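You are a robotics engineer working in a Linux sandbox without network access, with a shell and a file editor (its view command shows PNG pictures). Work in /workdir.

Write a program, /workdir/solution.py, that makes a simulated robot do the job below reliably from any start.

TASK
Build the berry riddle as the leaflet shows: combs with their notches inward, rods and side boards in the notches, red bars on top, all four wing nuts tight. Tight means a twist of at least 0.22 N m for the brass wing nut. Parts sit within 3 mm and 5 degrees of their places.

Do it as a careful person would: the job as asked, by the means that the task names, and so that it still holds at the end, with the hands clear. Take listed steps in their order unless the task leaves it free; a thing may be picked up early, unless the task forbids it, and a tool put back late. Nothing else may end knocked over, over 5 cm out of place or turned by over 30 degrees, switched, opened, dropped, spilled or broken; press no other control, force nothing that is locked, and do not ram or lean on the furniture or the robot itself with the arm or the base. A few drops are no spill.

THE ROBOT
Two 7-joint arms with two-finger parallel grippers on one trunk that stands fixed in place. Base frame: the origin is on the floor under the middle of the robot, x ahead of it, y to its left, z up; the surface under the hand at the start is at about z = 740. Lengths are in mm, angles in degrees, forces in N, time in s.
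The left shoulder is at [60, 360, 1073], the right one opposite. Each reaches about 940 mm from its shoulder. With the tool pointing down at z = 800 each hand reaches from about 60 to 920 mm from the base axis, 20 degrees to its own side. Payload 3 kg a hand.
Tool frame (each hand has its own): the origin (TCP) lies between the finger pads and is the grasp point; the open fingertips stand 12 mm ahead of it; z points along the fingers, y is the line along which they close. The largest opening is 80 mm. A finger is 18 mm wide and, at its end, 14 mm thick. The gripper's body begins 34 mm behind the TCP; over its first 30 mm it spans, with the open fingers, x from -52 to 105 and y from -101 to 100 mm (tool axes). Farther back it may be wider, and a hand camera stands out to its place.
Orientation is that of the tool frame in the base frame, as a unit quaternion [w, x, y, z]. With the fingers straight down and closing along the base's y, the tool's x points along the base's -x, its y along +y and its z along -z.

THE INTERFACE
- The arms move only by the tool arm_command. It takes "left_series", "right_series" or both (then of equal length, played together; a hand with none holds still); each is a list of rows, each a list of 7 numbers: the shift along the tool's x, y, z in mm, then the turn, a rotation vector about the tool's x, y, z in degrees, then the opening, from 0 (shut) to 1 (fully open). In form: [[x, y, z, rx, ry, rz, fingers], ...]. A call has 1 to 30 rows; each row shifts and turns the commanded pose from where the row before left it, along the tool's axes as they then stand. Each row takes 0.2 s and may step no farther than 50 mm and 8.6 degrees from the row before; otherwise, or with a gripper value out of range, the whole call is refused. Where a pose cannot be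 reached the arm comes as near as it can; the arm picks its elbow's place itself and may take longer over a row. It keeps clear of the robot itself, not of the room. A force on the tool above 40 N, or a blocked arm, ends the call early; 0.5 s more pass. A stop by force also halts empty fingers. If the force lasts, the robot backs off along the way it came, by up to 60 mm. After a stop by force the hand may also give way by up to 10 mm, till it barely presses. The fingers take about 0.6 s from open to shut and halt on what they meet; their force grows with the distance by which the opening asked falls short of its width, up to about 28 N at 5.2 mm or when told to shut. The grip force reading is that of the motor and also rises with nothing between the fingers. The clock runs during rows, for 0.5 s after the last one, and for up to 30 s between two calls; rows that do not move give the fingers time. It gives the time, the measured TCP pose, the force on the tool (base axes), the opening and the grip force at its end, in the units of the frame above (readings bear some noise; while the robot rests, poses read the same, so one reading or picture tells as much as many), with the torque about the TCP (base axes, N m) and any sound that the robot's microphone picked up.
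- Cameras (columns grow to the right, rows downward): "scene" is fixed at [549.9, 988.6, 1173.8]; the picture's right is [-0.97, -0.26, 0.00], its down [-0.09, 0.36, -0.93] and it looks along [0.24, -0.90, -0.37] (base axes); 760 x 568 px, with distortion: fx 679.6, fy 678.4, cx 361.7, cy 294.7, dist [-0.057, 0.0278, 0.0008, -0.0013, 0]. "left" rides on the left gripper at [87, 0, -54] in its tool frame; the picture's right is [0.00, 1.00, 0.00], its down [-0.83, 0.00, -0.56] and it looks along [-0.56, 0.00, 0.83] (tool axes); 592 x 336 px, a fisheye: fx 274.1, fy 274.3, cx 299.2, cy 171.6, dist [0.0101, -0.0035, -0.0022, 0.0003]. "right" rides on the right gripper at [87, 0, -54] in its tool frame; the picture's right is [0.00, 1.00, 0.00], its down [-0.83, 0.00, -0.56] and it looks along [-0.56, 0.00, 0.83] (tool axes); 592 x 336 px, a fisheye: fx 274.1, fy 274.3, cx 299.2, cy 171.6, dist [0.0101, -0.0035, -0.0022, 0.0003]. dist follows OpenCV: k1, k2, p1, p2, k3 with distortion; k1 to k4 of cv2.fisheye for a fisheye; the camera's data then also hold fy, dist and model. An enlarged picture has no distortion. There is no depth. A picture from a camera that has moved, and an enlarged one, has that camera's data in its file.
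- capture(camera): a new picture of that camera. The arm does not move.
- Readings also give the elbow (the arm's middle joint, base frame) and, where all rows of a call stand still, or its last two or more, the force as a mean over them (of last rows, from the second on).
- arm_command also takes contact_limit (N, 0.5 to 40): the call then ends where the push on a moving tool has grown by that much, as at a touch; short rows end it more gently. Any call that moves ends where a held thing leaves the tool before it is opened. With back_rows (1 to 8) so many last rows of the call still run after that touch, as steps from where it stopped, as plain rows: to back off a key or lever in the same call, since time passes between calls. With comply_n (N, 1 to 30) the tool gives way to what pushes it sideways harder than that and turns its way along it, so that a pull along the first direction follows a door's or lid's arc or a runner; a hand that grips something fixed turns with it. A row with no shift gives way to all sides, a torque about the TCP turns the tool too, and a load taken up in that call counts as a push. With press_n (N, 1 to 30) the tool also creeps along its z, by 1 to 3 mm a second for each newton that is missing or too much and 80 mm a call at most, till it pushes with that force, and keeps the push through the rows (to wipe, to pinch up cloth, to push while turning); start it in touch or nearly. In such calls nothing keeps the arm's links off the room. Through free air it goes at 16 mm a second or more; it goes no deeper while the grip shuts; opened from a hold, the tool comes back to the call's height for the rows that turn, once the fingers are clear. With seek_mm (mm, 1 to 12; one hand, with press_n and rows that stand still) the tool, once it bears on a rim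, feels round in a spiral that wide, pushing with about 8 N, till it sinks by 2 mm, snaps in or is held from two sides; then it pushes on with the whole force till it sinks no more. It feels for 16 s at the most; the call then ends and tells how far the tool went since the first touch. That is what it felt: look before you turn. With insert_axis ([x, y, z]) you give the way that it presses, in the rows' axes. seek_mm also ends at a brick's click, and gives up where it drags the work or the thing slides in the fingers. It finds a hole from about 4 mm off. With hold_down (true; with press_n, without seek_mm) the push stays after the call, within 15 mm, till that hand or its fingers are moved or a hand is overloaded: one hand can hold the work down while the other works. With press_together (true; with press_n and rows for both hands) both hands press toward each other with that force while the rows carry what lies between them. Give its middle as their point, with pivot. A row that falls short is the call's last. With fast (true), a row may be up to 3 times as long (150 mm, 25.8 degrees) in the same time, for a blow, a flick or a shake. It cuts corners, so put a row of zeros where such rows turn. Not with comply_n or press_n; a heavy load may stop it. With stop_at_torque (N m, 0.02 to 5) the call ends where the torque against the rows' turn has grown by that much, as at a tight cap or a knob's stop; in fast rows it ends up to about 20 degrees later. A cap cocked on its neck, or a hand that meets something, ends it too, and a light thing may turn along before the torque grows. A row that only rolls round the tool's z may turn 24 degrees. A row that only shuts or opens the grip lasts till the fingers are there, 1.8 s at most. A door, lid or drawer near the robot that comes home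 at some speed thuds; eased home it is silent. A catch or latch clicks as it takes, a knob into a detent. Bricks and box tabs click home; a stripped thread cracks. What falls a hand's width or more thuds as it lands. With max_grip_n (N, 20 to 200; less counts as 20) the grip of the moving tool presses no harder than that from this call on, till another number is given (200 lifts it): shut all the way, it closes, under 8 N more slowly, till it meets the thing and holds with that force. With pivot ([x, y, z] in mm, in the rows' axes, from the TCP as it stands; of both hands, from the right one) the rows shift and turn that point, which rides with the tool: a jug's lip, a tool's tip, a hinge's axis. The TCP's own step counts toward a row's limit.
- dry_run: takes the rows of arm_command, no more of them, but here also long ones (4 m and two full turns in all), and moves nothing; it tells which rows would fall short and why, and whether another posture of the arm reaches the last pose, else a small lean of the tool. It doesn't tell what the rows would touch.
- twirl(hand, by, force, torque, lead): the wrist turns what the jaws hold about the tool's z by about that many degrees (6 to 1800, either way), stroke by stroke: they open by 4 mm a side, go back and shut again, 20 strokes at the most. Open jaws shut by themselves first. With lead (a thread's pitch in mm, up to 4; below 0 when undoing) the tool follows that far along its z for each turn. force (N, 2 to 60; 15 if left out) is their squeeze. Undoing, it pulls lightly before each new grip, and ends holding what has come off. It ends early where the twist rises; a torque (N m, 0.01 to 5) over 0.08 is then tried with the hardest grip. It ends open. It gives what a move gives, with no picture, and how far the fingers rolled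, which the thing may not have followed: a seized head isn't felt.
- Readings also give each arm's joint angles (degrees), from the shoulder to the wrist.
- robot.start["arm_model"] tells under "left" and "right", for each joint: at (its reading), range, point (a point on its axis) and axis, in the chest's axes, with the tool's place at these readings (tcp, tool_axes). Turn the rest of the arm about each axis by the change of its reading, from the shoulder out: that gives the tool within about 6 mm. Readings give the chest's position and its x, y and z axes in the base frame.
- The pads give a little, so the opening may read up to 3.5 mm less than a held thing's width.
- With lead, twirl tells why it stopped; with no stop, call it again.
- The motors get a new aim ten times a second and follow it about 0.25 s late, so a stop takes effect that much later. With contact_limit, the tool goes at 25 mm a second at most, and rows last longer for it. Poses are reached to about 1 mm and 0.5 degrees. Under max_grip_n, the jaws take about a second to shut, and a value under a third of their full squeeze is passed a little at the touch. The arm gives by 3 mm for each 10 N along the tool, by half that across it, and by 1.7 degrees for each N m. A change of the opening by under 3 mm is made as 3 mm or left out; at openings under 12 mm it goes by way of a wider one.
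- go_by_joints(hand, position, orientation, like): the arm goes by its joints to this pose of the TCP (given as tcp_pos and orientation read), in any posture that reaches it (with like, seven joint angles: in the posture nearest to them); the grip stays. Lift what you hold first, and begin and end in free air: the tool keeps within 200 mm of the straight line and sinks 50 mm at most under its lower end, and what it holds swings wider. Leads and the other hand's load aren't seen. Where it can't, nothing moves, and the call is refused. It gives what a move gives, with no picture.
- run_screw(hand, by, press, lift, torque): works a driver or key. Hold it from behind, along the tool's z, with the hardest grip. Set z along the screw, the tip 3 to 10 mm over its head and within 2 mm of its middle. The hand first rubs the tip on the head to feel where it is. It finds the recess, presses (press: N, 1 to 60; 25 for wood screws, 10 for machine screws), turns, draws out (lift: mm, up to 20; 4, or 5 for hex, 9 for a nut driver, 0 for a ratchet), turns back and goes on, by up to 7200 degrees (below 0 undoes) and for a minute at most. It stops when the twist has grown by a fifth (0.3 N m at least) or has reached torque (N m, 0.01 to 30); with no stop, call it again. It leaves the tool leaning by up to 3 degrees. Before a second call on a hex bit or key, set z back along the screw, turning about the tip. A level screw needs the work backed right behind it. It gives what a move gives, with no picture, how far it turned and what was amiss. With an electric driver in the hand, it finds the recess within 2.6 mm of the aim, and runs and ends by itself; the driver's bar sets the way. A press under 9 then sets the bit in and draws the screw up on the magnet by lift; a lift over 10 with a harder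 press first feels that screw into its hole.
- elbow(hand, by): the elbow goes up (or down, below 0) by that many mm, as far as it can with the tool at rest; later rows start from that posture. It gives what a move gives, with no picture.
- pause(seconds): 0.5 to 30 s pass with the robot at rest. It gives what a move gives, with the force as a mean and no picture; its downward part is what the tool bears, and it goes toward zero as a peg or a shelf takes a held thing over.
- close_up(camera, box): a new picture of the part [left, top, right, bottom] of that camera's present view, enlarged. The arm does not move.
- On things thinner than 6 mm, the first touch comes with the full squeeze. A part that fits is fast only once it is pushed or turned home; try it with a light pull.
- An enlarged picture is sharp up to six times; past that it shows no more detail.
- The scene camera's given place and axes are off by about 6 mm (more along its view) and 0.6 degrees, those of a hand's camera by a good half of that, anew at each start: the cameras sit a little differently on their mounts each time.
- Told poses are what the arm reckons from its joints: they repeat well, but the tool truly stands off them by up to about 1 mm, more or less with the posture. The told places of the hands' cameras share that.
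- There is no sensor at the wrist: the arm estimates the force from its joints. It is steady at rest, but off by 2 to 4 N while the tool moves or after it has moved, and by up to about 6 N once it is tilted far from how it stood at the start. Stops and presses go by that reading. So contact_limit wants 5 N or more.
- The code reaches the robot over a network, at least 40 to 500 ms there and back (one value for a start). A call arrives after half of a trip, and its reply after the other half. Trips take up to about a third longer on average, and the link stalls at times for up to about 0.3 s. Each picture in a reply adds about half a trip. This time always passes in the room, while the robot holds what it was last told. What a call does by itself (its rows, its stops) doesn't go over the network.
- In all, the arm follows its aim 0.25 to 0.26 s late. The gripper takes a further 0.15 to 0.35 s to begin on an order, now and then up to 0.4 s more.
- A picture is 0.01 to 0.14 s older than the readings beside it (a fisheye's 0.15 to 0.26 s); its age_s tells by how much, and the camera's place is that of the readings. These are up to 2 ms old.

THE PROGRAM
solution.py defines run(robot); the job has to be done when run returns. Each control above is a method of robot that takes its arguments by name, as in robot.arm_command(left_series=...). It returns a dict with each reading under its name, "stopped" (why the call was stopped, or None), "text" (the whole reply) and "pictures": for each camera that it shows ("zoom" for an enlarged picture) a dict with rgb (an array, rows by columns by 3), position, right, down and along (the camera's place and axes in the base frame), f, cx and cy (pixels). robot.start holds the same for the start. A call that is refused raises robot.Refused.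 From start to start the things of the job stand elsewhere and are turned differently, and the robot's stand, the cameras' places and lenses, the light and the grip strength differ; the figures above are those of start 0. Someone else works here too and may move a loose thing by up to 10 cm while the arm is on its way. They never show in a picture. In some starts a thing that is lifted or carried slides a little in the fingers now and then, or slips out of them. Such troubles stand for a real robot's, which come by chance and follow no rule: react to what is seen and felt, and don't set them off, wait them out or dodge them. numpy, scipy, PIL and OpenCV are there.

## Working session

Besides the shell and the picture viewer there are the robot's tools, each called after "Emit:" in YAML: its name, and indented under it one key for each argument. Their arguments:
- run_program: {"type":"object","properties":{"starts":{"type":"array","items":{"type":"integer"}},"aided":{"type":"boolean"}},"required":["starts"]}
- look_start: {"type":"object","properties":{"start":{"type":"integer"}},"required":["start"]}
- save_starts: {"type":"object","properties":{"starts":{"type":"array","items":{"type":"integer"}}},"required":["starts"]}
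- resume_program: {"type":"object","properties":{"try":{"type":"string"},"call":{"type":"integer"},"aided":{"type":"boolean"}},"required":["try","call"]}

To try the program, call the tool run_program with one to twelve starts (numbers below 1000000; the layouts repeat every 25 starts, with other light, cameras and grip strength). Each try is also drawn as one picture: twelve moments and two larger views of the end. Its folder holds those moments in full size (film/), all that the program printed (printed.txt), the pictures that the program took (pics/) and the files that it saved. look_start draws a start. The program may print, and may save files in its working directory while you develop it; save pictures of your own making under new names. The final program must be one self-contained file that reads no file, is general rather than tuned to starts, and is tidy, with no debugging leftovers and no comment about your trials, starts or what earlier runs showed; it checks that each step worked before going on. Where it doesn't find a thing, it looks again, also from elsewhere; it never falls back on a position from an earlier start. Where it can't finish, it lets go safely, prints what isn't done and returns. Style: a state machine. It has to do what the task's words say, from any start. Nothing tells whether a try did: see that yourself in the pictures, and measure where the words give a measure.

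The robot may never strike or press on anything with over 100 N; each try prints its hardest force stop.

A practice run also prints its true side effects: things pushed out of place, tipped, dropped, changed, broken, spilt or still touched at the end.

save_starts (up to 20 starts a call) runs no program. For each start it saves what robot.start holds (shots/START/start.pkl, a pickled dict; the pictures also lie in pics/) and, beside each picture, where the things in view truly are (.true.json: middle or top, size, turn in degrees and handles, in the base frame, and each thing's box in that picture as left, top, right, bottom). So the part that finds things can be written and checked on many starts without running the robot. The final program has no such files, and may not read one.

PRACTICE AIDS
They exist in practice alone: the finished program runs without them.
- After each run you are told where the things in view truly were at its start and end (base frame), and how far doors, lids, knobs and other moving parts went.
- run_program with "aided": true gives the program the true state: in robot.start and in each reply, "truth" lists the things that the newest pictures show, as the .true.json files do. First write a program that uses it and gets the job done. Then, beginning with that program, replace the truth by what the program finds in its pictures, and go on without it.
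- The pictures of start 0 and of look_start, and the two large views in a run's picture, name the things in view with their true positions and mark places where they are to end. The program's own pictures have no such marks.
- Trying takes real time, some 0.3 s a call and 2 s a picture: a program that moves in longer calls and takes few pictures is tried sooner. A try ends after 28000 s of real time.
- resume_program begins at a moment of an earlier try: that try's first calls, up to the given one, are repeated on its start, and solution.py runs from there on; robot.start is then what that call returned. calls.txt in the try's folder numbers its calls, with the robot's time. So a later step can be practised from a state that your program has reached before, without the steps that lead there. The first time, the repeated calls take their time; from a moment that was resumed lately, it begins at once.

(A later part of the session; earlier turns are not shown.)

```bash
cd /workdir; cat src/30_vision.py src/40_survey.py
```

```text
# ---------------------------------------------------------------- fitting shapes to pictures

TABLE_TINT = np.array([-2.8, -11.0])


class View:
    """An enlarged (pinhole) picture, with the correction of its camera's told place."""

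    def __init__(self, picture, corrections, hand, screens=()):
        u, _, vt = np.linalg.svd(np.c_[picture["right"], picture["down"], picture["along"]])
        self.told = frame(picture["position"], u @ vt)
        self.corrections, self.hand, self.screens = corrections, hand, list(screens)
        self.f, self.centre = picture["f"], np.array([picture["cx"], picture["cy"]]) - 0.5
        self.rgb = np.ascontiguousarray(picture["rgb"], np.uint8)
        self.size = np.array(self.rgb.shape[1::-1])
        self.lab = cv2.cvtColor(cv2.GaussianBlur(self.rgb.astype(np.float32) / 255, (0, 0), 0.7), cv2.COLOR_RGB2Lab)

    @property
    def pose(self):
        return self.told @ self.corrections[self.hand]

    def colours(self):
        """The pixels of each of the colours on the table, balanced by the table's own blue."""
        light, tint = self.lab[..., 0], self.lab[..., 1:]
        blue = (tint[..., 0] < 3) & (tint[..., 1] < 1) & (light > 15)
        if blue.mean() > 0.1:
            cast = np.median(tint[blue], axis=0) - TABLE_TINT
            tint = tint - cast * np.minimum(light / np.median(light[blue]), 1)[..., None] * 0.8
        a, b = tint[..., 0], tint[..., 1]
        hue, chroma = np.degrees(np.arctan2(b, a)), np.hypot(a, b)
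        return {"table": (b < -1.5) & (a < 5),
                "brass": (b > 3) & (hue > 60),
                "wood": (hue > 66) & (hue < 112) & (chroma > 15),
                "brown": (hue > 20) & (hue < 75) & (a > 1.5) & (chroma < 28) & (light < 58),
                "red": (np.abs(hue) < 43) & (a > 20),
                "white": (chroma < 20) & (b > 0) & (light > 55)}

    def project(self, points, camera=None):
        """Pixels and depths of points."""
        local = apply(inverse(self.pose if camera is None else camera), points)
        depth = np.maximum(local[:, 2], 1e-3)
        return self.centre + self.f * local[:, :2] / depth[:, None], local[:, 2]

    def sees(self, points, others=(), border=4):
        pixels, depth = self.project(points)
        seen = (depth > 12) & ((pixels > border) & (pixels < self.size - 1 - border)).all(1)
        for boxes, pose in [*others, *self.screens]:
            if seen.any():
                back = inverse(pose)
                eye, local = apply(back, self.pose[:3, 3]), apply(back, points[seen])
                if rays_blocked(eye, local, np.array([[boxes[:, 0].min(0), boxes[:, 1].max(0)]])).any():
                    seen[seen] = ~rays_blocked(eye, local, boxes)
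        return seen


def sample(image, pixels):
    flat = pixels.reshape(len(pixels), -1, 2).astype(np.float32)
    values = cv2.remap(image, flat, None, cv2.INTER_LINEAR, borderMode=cv2.BORDER_REPLICATE)
    return values.reshape(pixels.shape[:-1] + image.shape[2:])


class Scan:
    """How strong the picture's edges are across each visible edge point of a shape."""

    def __init__(self, view, shape, pose, others):
        self.view, self.shape = view, shape
        points, tangents, outward = shape.outline(apply(inverse(pose), view.pose[:3, 3]))
        seen = view.sees(apply(pose, points), others)
        points, tangents, outward = points[seen], tangents[seen], outward[seen]
        pixels, _ = view.project(apply(pose, points))
        along = view.project(apply(pose, points + 0.1 * tangents))[0] - pixels
        away = view.project(apply(pose, points + 0.1 * outward))[0] - pixels
        normals = unit(along)[:, ::-1] * [1, -1]
        normals *= np.where((normals * away).sum(1) < 0, -1, 1)[:, None]
        cells = np.c_[pixels // 2.5, np.round(np.abs(normals[:, 0]) * 2)]
        keep = np.unique(cells, axis=0, return_index=True)[1] if len(cells) else np.zeros(0, int)
        rim = keep[outward[keep].any(1)]
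        if len(rim):  # A crease that runs right beside the outline cannot be told from it.
            apart = pixels[keep, None] - pixels[rim]
            beside = ((np.abs((apart * normals[rim]).sum(2)) < 3) & (np.linalg.norm(apart, axis=2) < 25)
                      & (np.abs(normals[keep] @ normals[rim].T) > 0.99))
            keep = keep[outward[keep].any(1) | ~beside.any(1)]
        self.points, self.pixels, self.normals = points[keep], pixels[keep], normals[keep]
        self.on_outline = outward[keep].any(1)

    def moved(self, pose, camera=None):
        """How far each point lies across its edge, in pixels, with the shape at this pose."""
        return ((self.view.project(apply(pose, self.points), camera)[0] - self.pixels) * self.normals).sum(1)

    def slopes(self, pose):
        return np.stack([(self.moved(pose @ offset(step)) - self.moved(pose)) / 0.02 for step in 0.02 * np.eye(6)], 1)

    def strengths(self, reach):
        """Colour change at each whole pixel from -reach to reach across the edges."""
        across = np.arange(-reach - 1, reach + 2)[None, :, None, None] * self.normals[:, None, None]
        along = np.array([-1.5, 0, 1.5])[None, None, :, None] * (self.normals[:, ::-1] * [1, -1])[:, None, None]
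        colours = sample(self.view.lab, self.pixels[:, None, None] + across + along).mean(2)
        return np.linalg.norm((colours[:, 2:] - colours[:, :-2]) * [0.6, 1, 1], axis=2)

    def trust(self, reach):
        """An edge of the outline counts for little unless the part's colour lies within it."""
        within = self.pixels[:, None] + (np.arange(-reach, reach + 1) - 2.0)[None, :, None] * self.normals[:, None]
        share = sample(self.view.colours[self.shape.colour].view(np.uint8) * 255, within) / 255
        return np.where(self.on_outline[:, None] & (self.shape is not BASE), 0.25 + 0.75 * share, 1.0).astype(np.float32)

    def peaks(self, reach):
        """The place and the weight of the likeliest edge within reach of each point."""
        strength = self.strengths(reach + 1)
        left, middle, right = strength[:, :-2], strength[:, 1:-1], strength[:, 2:]
        place = np.arange(-reach, reach + 1) + 0.5 * (right - left) / np.maximum(2 * middle - left - right, 1e-3)
        clear = ((middle >= left) & (middle > right) & (middle > 1.5)) * middle ** 2 / (middle ** 2 + 25) * self.trust(reach)
        best = np.argmax(clear * np.sqrt(middle) * np.exp(-np.clip(place / reach, -9, 9) ** 2), axis=1)
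        rows = np.arange(len(best))
        return np.clip(place[rows, best], -reach - 1, reach + 1), clear[rows, best]


@dataclasses.dataclass
class Fit:
    pose: np.ndarray
    support: float = 0.0   # the share of the visible edge points that the pictures bear out
    points: int = 0        # and their number


def scans_of(views, shape, pose, others):
    return [scan for scan in (Scan(view, shape, pose, others) for view in views) if len(scan.points)]


def search(views, shape, pose, reach, others=()):
    """The pose within reach (mm and degrees, in the shape's axes) whose edges lie best on the pictures'."""
    scans = scans_of(views, shape, pose, others)
    if not scans:
        return pose
    slopes = [scan.slopes(pose) * reach for scan in scans]
    half = int(np.clip(np.percentile(np.abs(np.concatenate(slopes)).sum(1), 90), 5, 70))
    strength = np.concatenate([scan.strengths(half) for scan in scans])
    strength *= strength >= ndimage.maximum_filter1d(strength, 3, axis=1)
    strength = strength ** 2 / (strength ** 2 + 64) * np.concatenate([scan.trust(half) for scan in scans])
    slopes, random = np.concatenate(slopes), np.random.default_rng(0)
    # The few points that tell of some direction (the ends of a rod, say) count for more.
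    weights = (slopes @ np.linalg.inv(slopes.T @ slopes + 100 * np.eye(6)) * slopes).sum(1)
    weights = np.minimum(weights / max(weights.mean(), 1e-9), 12) + 0.5
    chance = np.minimum(300 * weights / weights.sum(), 1)
    thin = random.random(len(chance)) < chance
    strength, slopes, weights = strength[thin], slopes[thin].astype(np.float32), (weights / chance)[thin]
    rows, weights = np.arange(len(slopes), dtype=np.int32) * (2 * half + 1), np.float32(weights / weights.sum())
    trials = random.uniform(-1, 1, (2500, 6))
    trials[0] = 0
    for width in (0.12, 0.06, 0.03, 0.015):
        blur = np.maximum(0.9, 0.7 * width * np.linalg.norm(slopes, axis=1))[:, None]
        score = strength.copy()
        for step in range(1, min(half, int(2 * np.percentile(blur, 90)) + 1) + 1):
            fade = np.exp(-0.5 * (step / blur) ** 2)
            score[:, step:] = np.maximum(score[:, step:], strength[:, :-step] * fade)
            score[:, :-step] = np.maximum(score[:, :-step], strength[:, step:] * fade)
        score[:, [0, -1]] = score.mean(1, keepdims=True)
        places = np.clip(trials.astype(np.float32) @ slopes.T + half + 0.5, 0, 2 * half).astype(np.int32)
        total = score.ravel()[places + rows] @ weights - 0.004 * (trials ** 2 * (np.array(reach) > 0)).sum(1)
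        best = trials[np.argsort(-total)[:30]]
        leaps = np.repeat(best[:5], 100, 0)
        leaps[np.arange(500), random.integers(0, 6, 500) * (np.arange(500) % 2)] = random.uniform(-1, 1, 500)
        trials = np.concatenate([best, leaps, np.repeat(best, 30, 0) + random.normal(0, width, (900, 6))])
    return pose @ offset(best[0] * reach)


def robust(misses, scale):
    return 1 / (1 + (misses / scale) ** 2) ** 2


def refine(views, shape, pose, prior, sigma, others=()):
    """Least squares on the nearest edges; sigma tells how far the pose may stray from the prior.

    A seventh unknown takes up the fraction of a pixel by which blur widens or narrows the outline.
    """
    stiffness = 1 / np.maximum(np.r_[sigma, 0.5], 1e-4) ** 2
    result = Fit(pose)
    for reach, scale in ((4, 2.5), (3, 1.5), (2, 1.0)):
        scans = scans_of(views, shape, pose, others)
        if not scans:
            return Fit(pose)
        slopes = np.concatenate([np.c_[scan.slopes(pose), scan.on_outline] for scan in scans])
        places, weights = (np.concatenate(column) for column in zip(*(scan.peaks(reach) for scan in scans)))
        strayed, step = np.r_[-difference(pose, prior), 0], np.zeros(7)
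        for _ in range(5):
            weighted = slopes.T * weights * robust(places - slopes @ step, scale)
            step = np.linalg.solve(weighted @ slopes + np.diag(stiffness), weighted @ places - stiffness * strayed)
        pose = pose @ offset(step[:6])
        hits = (np.abs(places - slopes @ step) < 1.2) & (weights > 0.2)
        result = Fit(pose, float(hits.mean()), int(hits.sum()))
    return result


def fit(views, shape, guess, reach, sigma=None, others=()):
    """Searches round the guess, then refines."""
    reach = np.array(reach, float)
    pose = search(views, shape, guess, reach, others)
    return refine(views, shape, pose, guess, reach if sigma is None else sigma, others)


def calibrate_camera(views, shape, start, fits):
    """Finds how a hand's camera truly sits, from a thing on the table seen with the hand turned several ways.

    The unknowns are the camera's correction, the thing's place and a small error of the arm in each view.
    It gives the thing's pose and the largest of those errors.
    """
    corrections, hand = views[0].corrections, views[0].hand
    sigma = np.r_[[5] * 3, [0.7] * 3, 100, 100, 0.5, 100, ([0.25] * 3 + [0.03] * 3) * len(views)]
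    values = np.r_[difference(np.eye(4), corrections[hand]), np.zeros(len(sigma) - 6)]

    def poses(values, index):
        return (shift(*values[6:9]) @ start @ spin(z=values[9]),
                views[index].told @ offset(values[10 + 6 * index:][:6]) @ offset(values[:6]))

    in_camera = [inverse(view.pose) @ found.pose for view, found in zip(views, fits)]
    for reach, scales in ((3, (30, 10, 4, 2)), (3, (2, 1.5)), (2, (1, 1))):
        scans = [Scan(view, shape, view.pose @ pose, ()) for view, pose in zip(views, in_camera)]
        peaks = [scan.peaks(reach) for scan in scans]
        for scale in scales:
            information, pull = np.diag(1 / sigma ** 2), -values / sigma ** 2
            for index, (scan, (places, weights)) in enumerate(zip(scans, peaks)):
                now = scan.moved(*poses(values, index))
                used = np.r_[:10, 10 + 6 * index + np.arange(6)]
                slopes = np.stack([(scan.moved(*poses(values + step, index)) - now) / 0.01
                                   for step in 0.01 * np.eye(len(values))[used]], 1)
                weighted = slopes.T * weights * robust(places - now, scale)
                information[np.ix_(used, used)] += weighted @ slopes
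                pull[used] += weighted @ (places - now)
            values = values + np.linalg.solve(information, pull)
        in_camera = [inverse(camera) @ pose for pose, camera in (poses(values, index) for index in range(len(views)))]
    corrections[hand] = offset(values[:6])
    return poses(values, 0)[0], np.abs(values[10:].reshape(-1, 6)[:, :3]).max()


# ---------------------------------------------------------------- finding the parts on the table

CELL = 2.0
GRID = np.stack(np.meshgrid(np.arange(440, 1100, CELL), np.arange(-760, 760, CELL), [TABLE_Z], indexing="ij"), -1)[:, :, 0]
CLUTTER_HEIGHT = 16.0

# The height of the top, and the rectangles (weight, length, width) that add up to that top and to its surround.
LOOKS = {
    BASE: (32, [(1, 258, 190), (-1, 216, 168)], [(1, 300, 232), (-1, 272, 204), (1, 190, 130)]),
    BAR: (26, [(1, 190, 22)], [(1, 222, 46), (-1, 198, 30)]),
    COMB: (20, [(1, 190, 22)], [(1, 222, 46), (-1, 198, 30)]),
    BOARD: (26, [(1, 214, 6)], [(1, 286, 50), (-1, 254, 26)]),
    ROD: (14, [(1, 238, 6)], [(1, 282, 38), (-1, 254, 18)]),
    NUT: (12, [(1, 30, 6), (1, 14, 14)], [(1, 58, 42), (-1, 46, 26)]),
}
SEARCH_REACH = {BASE: [12, 12, 4, 0.7, 0.7, 3], BAR: [14, 10, 0, 0, 0, 3], COMB: [14, 10, 0, 0, 0, 3],
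                BOARD: [20, 14, 0, 0, 0, 3], ROD: [12, 7, 7, 0, 2, 2], NUT: [6, 6, 0, 0, 0, 25]}


class Part:
    def __init__(self, shape, pose):
        self.shape, self.pose = shape, pose

    @property
    def solid(self):
        return self.shape.boxes, self.pose

    @property
    def points(self):
        return apply(self.pose, self.shape.skin)


def from_above(view, image, height=0.0):
    """An image of the view, laid on the grid at a height over the table."""
    pixels, depth = view.project(GRID.reshape(-1, 3) + height * Z)
    pixels[depth < 20] = -9
    return cv2.remap(image.astype(np.float32), pixels.reshape(*GRID.shape[:2], 2).astype(np.float32), None, cv2.INTER_LINEAR)


def cover(view, solids, margin):
    """The pixels that these solids cover."""
    mask = np.zeros(view.rgb.shape[:2], np.uint8)
    for boxes, pose in solids:
        for block in boxes:
            pixels, depth = view.project(apply(pose, corners(block + [[-margin], [margin]])))
            if depth.min() > 5:
                cv2.fillConvexPoly(mask, cv2.convexHull(np.clip(pixels, -9999, 9999).round().astype(np.int32)), 1)
    return mask > 0


def colour_share(views, colour, solid, others):
    """How much of what the views would show of a solid has a colour; None where they show too little of it."""
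    hits = total = 0
    for view in views:
        boxes, pose = solid
        mask = cover(view, [(boxes[boxes[:, 1, 2] > 3], pose)], -0.5) & ~cover(view, others + view.screens, 0.5)
        hits, total = hits + view.colours[colour][mask].sum(), total + mask.sum()
    return hits / total if total > 60 else None


def hull_of_largest(mask):
    hull = np.zeros(mask.shape, np.uint8)
    labels, count = ndimage.label(mask)
    if count:
        largest = labels == 1 + np.argmax(np.bincount(labels.ravel())[1:])
        cv2.fillConvexPoly(hull, cv2.convexHull(cv2.findNonZero(largest.astype(np.uint8))), 1)
    return hull > 0


class Survey:
    """What a set of views from above tells of the table."""

    def __init__(self, views):
        self.views = views
        self.bare = np.any([from_above(view, view.colours["table"]) > 0.5 for view in views], axis=0)
        white = np.any([from_above(view, view.colours["white"] & ~cover(view, view.screens, 4)) > 0.5 for view in views], axis=0)
        self.table = hull_of_largest(ndimage.binary_closing(ndimage.binary_opening(self.bare, iterations=2), iterations=3))
        behind = GRID[..., 0] > GRID[self.table, 0].min() + 100
        self.leaflet = hull_of_largest(ndimage.binary_opening(white & ~self.bare & behind, iterations=2))

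    def clutter(self, known):
        """The cells on which something stands that is none of the known parts: the rods' rack, say."""
        solids = [part.solid for part in known]
        strange = np.any([from_above(view, ~view.colours["table"] & ~cover(view, solids + view.screens, 3.0), CLUTTER_HEIGHT) > 0.5
                          for view in self.views], axis=0)
        inner = ndimage.binary_erosion(self.table, iterations=5)
        strange = ndimage.binary_opening(strange & inner & ~self.bare & ~self.leaflet, np.ones((4, 4)))
        return ndimage.binary_closing(strange, np.ones((13, 13)))

    def candidates(self, view, shape, known):
        """Places where one view shows a patch of the shape's size and colour, as (score, pose)."""
        height, inside, around = LOOKS[shape]
        valid = from_above(view, ~cover(view, view.screens + [part.solid for part in known], 1.0), height)
        valid *= from_above(view, np.ones(view.rgb.shape[:2]), height) > 0.99
        shown = from_above(view, view.colours[shape.colour], height) * valid * (self.table & ~self.leaflet)
        patches = ndimage.binary_opening(shown > 0.5, np.ones((3, 3))) | (shape is BOARD) & (shown > 0.5)
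        area = sum(weight * length * width for weight, length, width in inside) / CELL ** 2
        if patches.sum() < 0.3 * area:
            return []
        centre, radius = cv2.minEnclosingCircle(cv2.findNonZero(patches.astype(np.uint8)))
        half, both, found = int(radius) + 20, np.dstack([shown, valid]), []
        for yaw in np.arange(0, 180, 15.0 if shape is NUT else 2.5 if shape in (ROD, BOARD) else 4.0):
            c, s = math.cos(math.radians(yaw)), math.sin(math.radians(yaw))
            turn = np.array([[s, c], [c, -s]])
            to_grid = np.c_[turn, centre - turn @ [half, half]]
            turned = cv2.warpAffine(both, to_grid, (2 * half, 2 * half), flags=cv2.INTER_LINEAR | cv2.WARP_INVERSE_MAP)
            top, rim = (sum(weight * cv2.boxFilter(turned, -1, (int(length / CELL), int(width / CELL)), normalize=False)
                            for weight, length, width in rectangles) for rectangles in (inside, around))
            score = top[..., 0] / (0.5 * np.maximum(top[..., 1], 0.5 * area) + 0.5 * area)
            score -= (4 if shape is NUT else 1) * (rim[..., 0] + 2) / (rim[..., 1] + 2)
            for row, column in np.argwhere((score > 0.4) & (score >= cv2.dilate(score, np.ones((9, 21))))):
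                j, i = to_grid @ [column, row, 1]
                z = TABLE_Z + (12 if shape is ROD else 0)
                found.append((score[row, column], flat_pose(*(GRID[0, 0, :2] + CELL * np.array([i, j])), z, yaw)))
        return found

    def match(self, shape, guess, known):
        """The shape fitted near a guess, and a score for it."""
        others = [part.solid for part in known]
        ways = (0, 180) if shape is COMB else (0,)
        best = max((fit(self.views, shape, guess @ spin(z=way), SEARCH_REACH[shape], others=others) for way in ways),
                   key=lambda found: found.support)
        share = colour_share(self.views, shape.colour, (shape.cores, best.pose), others) or 0.0
        return best.support * min(1.0, share / 0.6), best.pose

    def find(self, wanted, known):
        """Finds so many more parts of each shape, besides the known ones."""
        found = []
        for group in ((BASE,), (BAR,), (COMB,), (BOARD, ROD), (NUT,)):
            shapes = [shape for shape in group if wanted.get(shape)]
            matches = []
            for shape in shapes:
                tried = []
                places = [place for view in self.views for place in self.candidates(view, shape, known + found)]
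                for _, guess in sorted(places, key=lambda place: -place[0]):
                    if len(tried) < 4 + sum(2 * wanted[s] for s in shapes) and not any(alike(guess, pose) for pose in tried):
                        tried.append(guess)
                        matches.append((*self.match(shape, guess, known + found), shape))
            for score, pose, shape in sorted(matches, key=lambda match: -match[0]):
                part = Part(shape, pose)
                if (score > 0.5 and sum(other.shape is shape for other in found) < wanted[shape]
                        and not any(overlap(part, other) for other in known + found)):
                    found.append(part)
        return found


def alike(a, b):
    along, across = np.abs(difference(a, b)[:2])
    return along < 25 and across < 14 and (abs(wrap(yaw_of(a) - yaw_of(b), 180)) < 9 or along < 10)


def overlap(a, b):
    """Whether two parts would fill the same room."""
    if {a.shape, b.shape} <= {ROD, BOARD} and alike(a.pose, b.pose):
        return True
    return (box_distance(apply(inverse(b.pose) @ a.pose, a.shape.skin), b.shape.boxes) < -2.5).mean() > 0.04
```

```bash
cd /workdir; cat src/50_arm.py src/60_plan.py
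```

```text
# ---------------------------------------------------------------- the arms

DOWN = frame(turn=np.diag([-1.0, 1.0, -1.0]))
MOUNT = frame((86.6, 0, -53.9), rotation((0, -34.2, 0)) @ np.c_[Y, -X, Z])
FULL_GAP = 80.0
STILL = np.zeros(6)
TRAVEL_Z = TABLE_Z + 145   # a carried part clears the studs
TRAVEL_X = 770.0           # and the leaflet


class Setback(Exception):
    """A step did not go as planned."""


def tool_pose(x, y, z, yaw=0.0, pitch=0.0):
    """Fingers down; at yaw 0 the camera is on the robot's side, and pitch raises it."""
    return flat_pose(x, y, z, yaw) @ DOWN @ spin(y=pitch)


def heading(tool):
    return math.degrees(math.atan2(-tool[0, 1], tool[1, 1]))


def raised(pose, by):
    return shift(z=by) @ pose


def at_height(pose, z):
    return raised(pose, z - pose[2, 3])


class Arm:
    def __init__(self, robot, name, readings, corrections):
        self.robot, self.name, self.readings, self.corrections = robot, name, readings, corrections
        self.side = 1 if name == "left" else -1
        self.lens = robot.start["pictures"][name]
        model = robot.start["arm_model"][name]
        points = np.array(model["point"])
        self.shoulder = points[0] + robot.start["chest position"]
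        self.length = np.linalg.norm(points[3] - points[0]) + np.linalg.norm(points[4] - points[3])
        to_wrist = np.array(model["tool_axes"]) @ (points[4] - model["tcp"])
        self.wrist_back, self.wrist_aside = -to_wrist[2], math.hypot(*to_wrist[:2])
        self.roll_range = model["range"][6]
        self.opening = min(1.0, self.gap / FULL_GAP)
        self.home = tool_pose(430, 430 * self.side, 1060)
        self.aim = self.pose   # the pose that the arm was last told to take

    def reading(self, name):
        return self.readings[f"{self.name}_{name}"]

    @property
    def pose(self):
        w, x, y, z = self.reading("orientation")
        return frame(self.reading("tcp_pos"), Rotation.from_quat([x, y, z, w]).as_matrix())

    @property
    def gap(self):
        return self.reading("finger_gap")

    @property
    def force(self):
        return np.array(self.reading("wrist_force"))

    def azimuth(self, tool):
        x, y, _ = tool[:3, 3] - self.shoulder
        return math.degrees(math.atan2(y, x))

    def roll(self, tool):
        """About how the wrist's last joint stands at a pose."""
        middle = np.mean(self.roll_range)
        return middle + wrap(self.side * (heading(tool) - self.azimuth(tool)) - middle)

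    def slack(self, tool):
        """By how much a pose is within reach, in mm or degrees of the wrist's roll."""
        axis = tool[:3, 2]
        to_shoulder = self.shoulder - (tool[:3, 3] - self.wrist_back * axis)
        stretch = np.linalg.norm(to_shoulder - self.wrist_aside * unit(to_shoulder - axis * (axis @ to_shoulder)))
        roll = self.roll(tool)
        return min(self.length - stretch, stretch - 300, roll - self.roll_range[0] - 8, self.roll_range[1] - 8 - roll)

    def path(self, start, goals, stride):
        """The steps that lead through the goals, turning the way that the wrist allows."""
        steps = []
        for goal in goals:
            swing = self.side * (self.roll(goal) - self.roll(start)) + self.azimuth(goal) - self.azimuth(start)
            lean = rotation_vector(inverse(spin(z=swing) @ start) @ goal)
            count = math.ceil(max(distance(start, goal) / stride, (abs(swing) + np.linalg.norm(lean)) / 8.0) - 1e-4)
            before = start
            for share in np.arange(1, count + 1) / max(count, 1):
                turn = rotation(Z * swing * share) @ start[:3, :3] @ rotation(lean * share)
                after = frame(start[:3, 3] + share * (goal[:3, 3] - start[:3, 3]), turn)
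                steps.append(difference(before, after))
                before = after
            start = goal
        return steps

    def play(self, steps, **options):
        """Runs steps given in the tool's axes, and tells why they were stopped, if they were."""
        rows = [[*map(float, step[:6]), float(step[6] if len(step) > 6 else self.opening)] for step in steps]
        for first in range(0, len(rows), 30):
            reply = self.robot.arm_command(**{f"{self.name}_series": rows[first:first + 30]}, **options)
            self.readings.update(reply)
            for row in rows[first:first + 30]:
                self.aim = self.aim @ offset(row[:6])
            if reply["stopped"] or "press_n" in options or distance(self.aim, self.pose) > 6:
                self.aim = self.pose
            if reply["stopped"]:
                return reply["stopped"]
        return None

    def go(self, *goals, gap=None, stride=45.0, rest=3, **options):
        if gap is not None:
            self.opening = gap / FULL_GAP
        return self.play(self.path(self.aim, goals, stride) + [STILL] * rest, **options)

    def travel(self, goal, gap=None, rest=3):
        """Up, across on the robot's side of the leaflet, and down to the goal."""
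        height = max(TRAVEL_Z, min(self.aim[2, 3], goal[2, 3]))
        leave, reach = (at_height(pose, max(height, pose[2, 3])) for pose in (self.aim, goal))
        way = [leave, reach, goal]
        if abs(leave[1, 3] - reach[1, 3]) > 60 or abs(wrap(heading(leave) - heading(reach))) > 20:
            way[1:1] = [shift(x=min(0, TRAVEL_X - pose[0, 3])) @ pose for pose in (leave, reach)]
        if gap is not None and self.aim[2, 3] < TRAVEL_Z - 1:
            self.demand(self.go(leave, rest=0))
        self.demand(self.go(*way, gap=gap, rest=rest))
        if distance(self.pose, goal) > 8:
            raise Setback(f"the {self.name} hand did not get where it was sent")

    def demand(self, stopped):
        if stopped:
            raise Setback(f"the {self.name} hand was stopped: {stopped}")

    def align(self, goal, tolerance, arm_length=0.0):
        """Brings the tool to a pose more closely than one move does; it shakes off friction by a hop."""
        for gain in (0.8, 0.6, 0.5, 0.4, 0.4, 0.3, 0.3, 0.3):
            miss, turn = goal[:3, 3] - self.pose[:3, 3], wrap(heading(goal) - heading(self.pose))
            if max(abs(miss @ goal[:3, 1]) + arm_length * abs(math.radians(turn)), 0.6 * np.linalg.norm(miss[:2])) < tolerance:
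                break
            aim = frame(self.aim[:3, 3] + gain * miss, rotation(gain * turn * Z) @ self.aim[:3, :3])
            self.demand(self.play(self.path(self.aim, [raised(aim, 3)], 9) + self.path(raised(aim, 3), [aim], 1.6) + [STILL] * 3))

    def sink(self, by, stride, limit=None):
        """Goes straight down, gently; tells whether it met something on the way."""
        stopped = self.go(raised(self.aim, -by), stride=stride, **({"contact_limit": limit} if limit else {}))
        return stopped

    def grip(self, gap):
        self.opening = gap / FULL_GAP
        self.play([STILL])
        return self.gap

    def look(self, points, margin=10, screens=()):
        """An enlarged picture of the part of the view in which the points lie."""
        local = apply(inverse(self.pose @ MOUNT @ self.corrections[self.name]), points)
        angle = np.arctan2(np.hypot(local[:, 0], local[:, 1]), local[:, 2])
        pixels = [self.lens["cx"], self.lens["cy"]] + self.lens["f"] * angle[:, None] * unit(local[:, :2])
        size = np.array(self.lens["rgb"].shape[1::-1])
        half = max(50, np.ptp(pixels, axis=0).max() / 2 + margin)
        middle = (pixels.min(0) + pixels.max(0)) / 2
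        corners = np.r_[np.clip(middle - half, 0, size - 30), np.clip(middle + half, 30, size)]
        reply = self.robot.close_up(camera=self.name, box=[int(value) for value in corners])
        view = View(reply["pictures"]["zoom"], self.corrections, self.name, screens)
        view.tool = view.told @ inverse(MOUNT)
        view.screens.append((np.concatenate([HAND[:2], finger_boxes(self.gap)]) + [[-1.5], [1.5]], view.tool))
        return view


# ---------------------------------------------------------------- planning

@dataclasses.dataclass
class Grip:
    width: float       # between the pads
    heights: tuple     # of the TCP in the part's frame
    offsets: tuple     # of the TCP from the part's middle toward the camera; the first is the best
    pitches: tuple = (0,)


GRIPS = {
    COMB: Grip(24, (15, 20.5), (34, 25.5, 42.5, 51, 17, 0, -17, -34, -42.5, -51, 59.5, 76, -76), (0, 12, -10)),
    BAR: Grip(24, (17, 20.5), (25, 12, 0, 36, 45, -12, -25, -36, -45, 60, 78, -60, -78), (0, 12, -10)),
    ROD: Grip(12, (8.5,), (38, 30, 46, 22, 54, 62, 76, 90), (0, -10)),
    BOARD: Grip(8, (33.5, 37), (38, 30, 46, 22, 54, 12, 0, 70, 85)),
    NUT: Grip(16.5, (13.6,), (0,), (0, -10, 12)),
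}
ORDER = (COMB, ROD, BOARD, BAR, NUT)
ENTRY = {COMB: STUD_TOP - BASE_TOP, BAR: STUD_TOP - BASE_TOP - COMB_HEIGHT, ROD: COMB_HEIGHT - NOTCH_FLOOR,
         BOARD: COMB_HEIGHT - NOTCH_FLOOR, NUT: STUD_TOP - BASE_TOP - COMB_HEIGHT - BAR_HEIGHT}
WAYS_ROUND = {COMB: (0,), BAR: (0, 180), ROD: (0, 180), BOARD: (0, 180), NUT: tuple(range(0, 360, 30))}
RELEASE_GAP = 8.0
LEAST_ROOM = 1.2


@dataclasses.dataclass(eq=False)
class Seat:
    shape: Shape
    place: np.ndarray   # in the base's frame
    part: Part = None
    tight: bool = False


def make_seats():
    """The places of the parts, in the order of the leaflet. Every other rod goes first, to leave the fingers room."""
    floor, top = BASE_TOP + NOTCH_FLOOR, BASE_TOP + COMB_HEIGHT
    return ([Seat(COMB, flat_pose(STUD_X * s, 0, BASE_TOP, 90 * s)) for s in (-1, 1)]
            + [Seat(ROD, shift(0, y, floor + ROD_RADIUS)) for y in ROD_NOTCHES[::2] + ROD_NOTCHES[1::2]]
            + [Seat(BOARD, shift(0, y, floor)) for y in BOARD_NOTCHES]
            + [Seat(BAR, flat_pose(STUD_X * s, 0, top, 90 * s)) for s in (-1, 1)]
            + [Seat(NUT, shift(STUD_X * s, STUD_Y * t, top + BAR_HEIGHT)) for s in (-1, 1) for t in (-1, 1)])


@dataclasses.dataclass
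class Move:
    """How a part gets to a seat, or to a place on the table."""
    cost: float
    arm: Arm
    part: Part
    grasp: np.ndarray   # the tool in the part's frame
    gap: float          # of the open fingers
    goal: np.ndarray = None
    seat: Seat = None
    short: float = 0.0  # how far above its seat the part has to be let go


class Room:
    """How far the hand, at some pose, stays from a set of points and from the table."""

    def __init__(self, tool, points):
        points = apply(inverse(tool), points[points[:, 2] > tool[2, 3] - 22])
        x, y, z = np.abs(points.T)
        self.beside_fingers = points[(x < 18) & (y < 70)]
        self.body = box_distance(points[(points[:, 2] < -26) & (x < 115) & (y < 112)], HAND).min(initial=8)
        if min(apply(tool, corners(HAND))[:, 2].min() - 8, apply(tool, [[5, 0, 12.2], [-5, 0, 12.2]])[:, 2].min()) < TABLE_Z + 0.5:
            self.body = -1

    def at(self, gap):
        return min(self.body, box_distance(self.beside_fingers, finger_boxes(gap)).min(initial=8))


def around(points, pose, radius):
    return points[np.linalg.norm(points[:, :2] - pose[:2, 3], axis=1) < radius]


def upright(shape, pose):
    """A rod's pose without its roll."""
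    if shape is not ROD:
        return pose
    across = unit(np.cross(Z, pose[:3, 0]))
    return frame(pose[:3, 3], np.c_[pose[:3, 0], across, np.cross(pose[:3, 0], across)])


def cells(points):
    index = np.round((points[:, :2] - GRID[0, 0, :2]) / CELL).astype(int)
    return tuple(np.clip(index, 0, np.array(GRID.shape[:2]) - 1).T)


class Bench:
    """What is known of the table, and the planning of moves on it."""

    def __init__(self, arms):
        self.arms, self.seats = arms, make_seats()
        self.base, self.loose = None, []
        self.site = None               # where the base is to stand while the riddle is built
        self.free = None               # the cells on which nothing fixed stands
        self.fixed = np.zeros((0, 3))  # points of the rack and the leaflet

    @property
    def built(self):
        return [self.base] + [seat.part for seat in self.seats if seat.part]

    @property
    def parts(self):
        return self.built + self.loose

    def others(self, part):
        return [other for other in self.parts if other is not part]

    def solids(self, but=None):
        return [other.solid for other in self.others(but)]

    def points(self, parts):
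        return np.concatenate([self.fixed] + [part.points for part in parts])

    def set_base(self, pose):
        change = pose @ inverse(self.base.pose)
        for part in self.built:
            part.pose = change @ part.pose

    def take_in(self, survey):
        clutter = survey.clutter(self.parts)
        self.free = survey.table & ~clutter & ~survey.leaflet
        wall = survey.leaflet & ~ndimage.binary_erosion(survey.leaflet)
        self.fixed = np.concatenate([GRID[clutter] + CLUTTER_HEIGHT * Z]
                                    + [GRID[wall][::3] + height * Z for height in range(10, 200, 20)])

    def next_seats(self):
        """The empty seats of the leaflet's present step."""
        empty = [seat for seat in self.seats if not seat.part]
        return [seat for seat in empty if seat.shape is empty[0].shape][:1 if empty and empty[0].shape is ROD else None]

    def built_before(self, shape):
        """The riddle on its site, as it will be when the parts of this shape are due."""
        return [Part(BASE, self.site)] + [Part(seat.shape, self.site @ seat.place) for seat in self.seats
                                          if ORDER.index(seat.shape) < ORDER.index(shape)]

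    def picks(self, part, points):
        """The ways to take hold of a part, the best first."""
        grip, own, found = GRIPS[part.shape], part.points, []
        points = around(points, part.pose, 215)
        for flip, off, pitch, height in itertools.product((0, 180), grip.offsets, grip.pitches, grip.heights):
            grasp = spin(z=flip) @ tool_pose(-off, 0, height + 0.06 * abs(pitch), 0, pitch)
            tool = part.pose @ grasp
            slacks = [min(arm.slack(tool), arm.slack(at_height(tool, TRAVEL_Z))) for arm in self.arms]
            if max(slacks) < 4 or (pitch and Room(tool, own).body < 3):
                continue
            room = Room(tool, points)
            space, margin = max((min(room.at(grip.width + 2 * margin), margin), margin) for margin in (1.5, 2, 3, 4.5, 6))
            if space < LEAST_ROOM:
                continue
            cost = 0.25 * abs(off - grip.offsets[0]) + 0.6 * abs(pitch) + abs(height - grip.heights[0]) + 40 / space
            found += [Move(cost + 60 / slack, arm, part, grasp, grip.width + 2 * margin)
                      for arm, slack in zip(self.arms, slacks) if slack >= 4]
        return sorted(found, key=lambda move: move.cost)

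    def put(self, move, goal, points, seat=None):
        """The move with this goal, if the hand can get there."""
        shape, tool = move.part.shape, goal @ move.grasp
        slack = min(move.arm.slack(tool), move.arm.slack(at_height(tool, TRAVEL_Z + 45)))
        if slack < 4:
            return None
        cost = move.cost + 60 / slack + abs(move.arm.roll(tool) - move.arm.roll(move.part.pose @ move.grasp)) / 40
        for short in (0, 11) if seat and shape is ROD else (0,):
            space = Room(raised(tool, short), points).at(GRIPS[shape].width + RELEASE_GAP)
            if space >= LEAST_ROOM:
                return dataclasses.replace(move, cost=cost + 10 / space + 3 * short, goal=goal, seat=seat, short=short)
        return None

    def suits(self, move, seat, tool):
        """Whether the grasp allows the work at the seat."""
        if seat.shape is NUT:
            return tool[2, 2] < -0.999 and -185 < move.arm.roll(tool) < 95 and move.arm.slack(at_height(tool, TRAVEL_Z)) > 15
        return abs(move.grasp[0, 3]) < 56

    def into(self, picks, seat, base, points):
        """The best of the picks by which the part can be put into a seat."""
        best = None
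        for move in picks:
            if best and move.cost > best.cost:
                break
            for way in WAYS_ROUND[seat.shape]:
                goal = base @ seat.place @ spin(z=way)
                option = self.suits(move, seat, goal @ move.grasp) and self.put(move, goal, points, seat)
                if option and (not best or option.cost < best.cost):
                    best = option
        return best

    def plan_build(self, seats):
        """The best direct move of a loose part into one of these seats."""
        moves = []
        for part in self.loose:
            if part.shape is seats[0].shape:
                points = self.points(self.others(part))
                picks = self.picks(part, points)
                moves += [self.into(picks, seat, self.base.pose, points) for seat in seats]
        return min(filter(None, moves), key=lambda move: move.cost, default=None)

    def serves(self, part, seat, others):
        """Whether a part can be taken from where it lies to a seat, when its turn has come."""
        later = [other for other in others if ORDER.index(other.shape) >= ORDER.index(part.shape)]
        goal = raised(self.site @ seat.place, 20)
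        if not any(min(arm.slack(tool_pose(*pose[:3, 3])) for pose in (part.pose, goal)) > -60 * (part.shape is not NUT)
                   for arm in self.arms):
            return False
        points = self.points(self.built_before(part.shape) + later)
        return self.into(self.picks(part, points)[:12], seat, self.site, points) is not None

    def plan_park(self, part, seat, keep_clear=()):
        """A move to a free place on the table from which the part can go to a seat."""
        shape, others = part.shape, self.others(part)
        points = self.points(others)
        picks = self.picks(part, points)
        free = self.free.copy()
        for other in [*others, *keep_clear]:
            if other.shape is BASE:
                cv2.fillConvexPoly(free.view(np.uint8), cv2.convexHull(np.c_[cells(other.points)[::-1]].astype(np.int32)), 0)
            free[cells(other.points)] = False
        space = ndimage.distance_transform_edt(free) * CELL
        outline = shape.skin[shape.skin[:, 2] < shape.skin[:, 2].min() + 4][::3]
        target, spots = (self.site @ seat.place)[:3, 3], []
        for place in GRID[::5, ::6][space[::5, ::6] > 20]:
            for yaw in range(0, 180, 30 if shape is NUT else 90):
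                pose = flat_pose(*place[:2], TABLE_Z + ROD_RADIUS * (shape is ROD), yaw)
                least = space[cells(apply(pose, outline))].min()
                if least > 15:
                    way = distance(pose, part.pose) + 0.5 * np.linalg.norm(place - target)
                    spots.append((way + 5 * max(0, 40 - least) + 25 * max(0, 25 - least), pose))
        loose = [other for other in self.loose if other is not part]
        tried, effort = [], 0
        for _, pose in sorted(spots, key=lambda spot: spot[0]):
            if shape is not NUT and any(np.abs(pose - other).max() < 0.1 or alike(pose, other) for other in tried[-300:]):
                continue
            tried.append(pose)
            near = around(points, pose, 215)
            moves = [self.put(move, pose @ spin(z=way), near) for move in picks[:6] for way in (0, 180)]
            move = min(filter(None, moves), key=lambda move: move.cost, default=None)
            if move and self.serves(Part(shape, move.goal), seat, loose):
                return move
            effort += (1 if shape is NUT else 10) * (move is not None)
            if effort > 600:
                break
        return None

    def seats_by_need(self, part):
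        """The empty seats of this part's kind, first those that the fewest of the other loose parts can go to."""
        rest = [other for other in self.loose if other is not part and other.shape is part.shape]
        seats = [seat for seat in self.seats if seat.shape is part.shape and not seat.part]
        if part.shape is not NUT:
            return seats[:1]
        return sorted(seats, key=lambda seat: sum(self.serves(other, seat, []) for other in rest))

    def base_sweep(self, site):
        """The base along its way to a site; it turns toward the end, when it has left its neighbours."""
        start, way = self.base.pose, []
        for share in np.linspace(0, 1, 13):
            turn = wrap(yaw_of(site) - yaw_of(start)) * share ** 2
            way.append(Part(BASE, flat_pose(*(start[:2, 3] + share * (site[:2, 3] - start[:2, 3])), start[2, 3], yaw_of(start) + turn)))
        return way

    def in_the_way(self, site):
        """The loose parts that the base would touch on its way to a site, and whether it would touch the rack."""
        outline = np.array([box(-130, 130, -96, 96, -20, 100)])
        backs = [inverse(base.pose) for base in self.base_sweep(site)]

        def touched(points):
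            gaps = [box_distance(apply(back, points), outline).min(initial=99) for back in backs]
            return min(gaps) < min(6.0, gaps[0] - 1.0) or gaps[0] < -4

        return [part for part in self.loose if touched(part.points)], touched(self.fixed)

    def choose_site(self):
        """Near the table's edge, in the middle, where each arm reaches the studs on its side."""
        x = GRID[self.free & (np.abs(GRID[..., 1]) < 150), 0].min() + 96 + 13
        yaw = 90 + 180 * round((yaw_of(self.base.pose) - 90) / 180)

        def trouble(site):
            parts, rack = self.in_the_way(site)
            return 100 * rack + 3 * len(parts) + abs(site[1, 3]) / 30

        self.site = min((flat_pose(x, y, TABLE_Z, yaw) for y in range(-50, 51, 5)), key=trouble)

    def plan_drag(self):
        """A hold on the base's near wall."""
        points, moves = self.points(self.loose), []
        wall = -89 * np.sign(self.base.pose[0, 1])
        for arm, flip, off, pitch in itertools.product(self.arms, (0, 180), (0, -8, -16, 5), (0, -6, -12, 15)):
            grasp = shift(y=wall) @ spin(z=flip) @ tool_pose(-off, 0, BASE_TOP - 3, 0, pitch)
            tools = [pose @ grasp for pose in (self.base.pose, self.site, raised(self.base.pose, TRAVEL_Z - TABLE_Z))]
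            slack = min(arm.slack(tool) for tool in tools)
            space = min(Room(tools[0], points).at(28), Room(tools[0], self.base.points).body)
            if slack > 2 and space > 3:
                moves.append(Move(abs(off) / 4 + abs(pitch) / 2 + 60 / slack + 20 / space, arm, self.base, grasp, 28, self.site))
        return min(moves, key=lambda move: move.cost, default=None)
```

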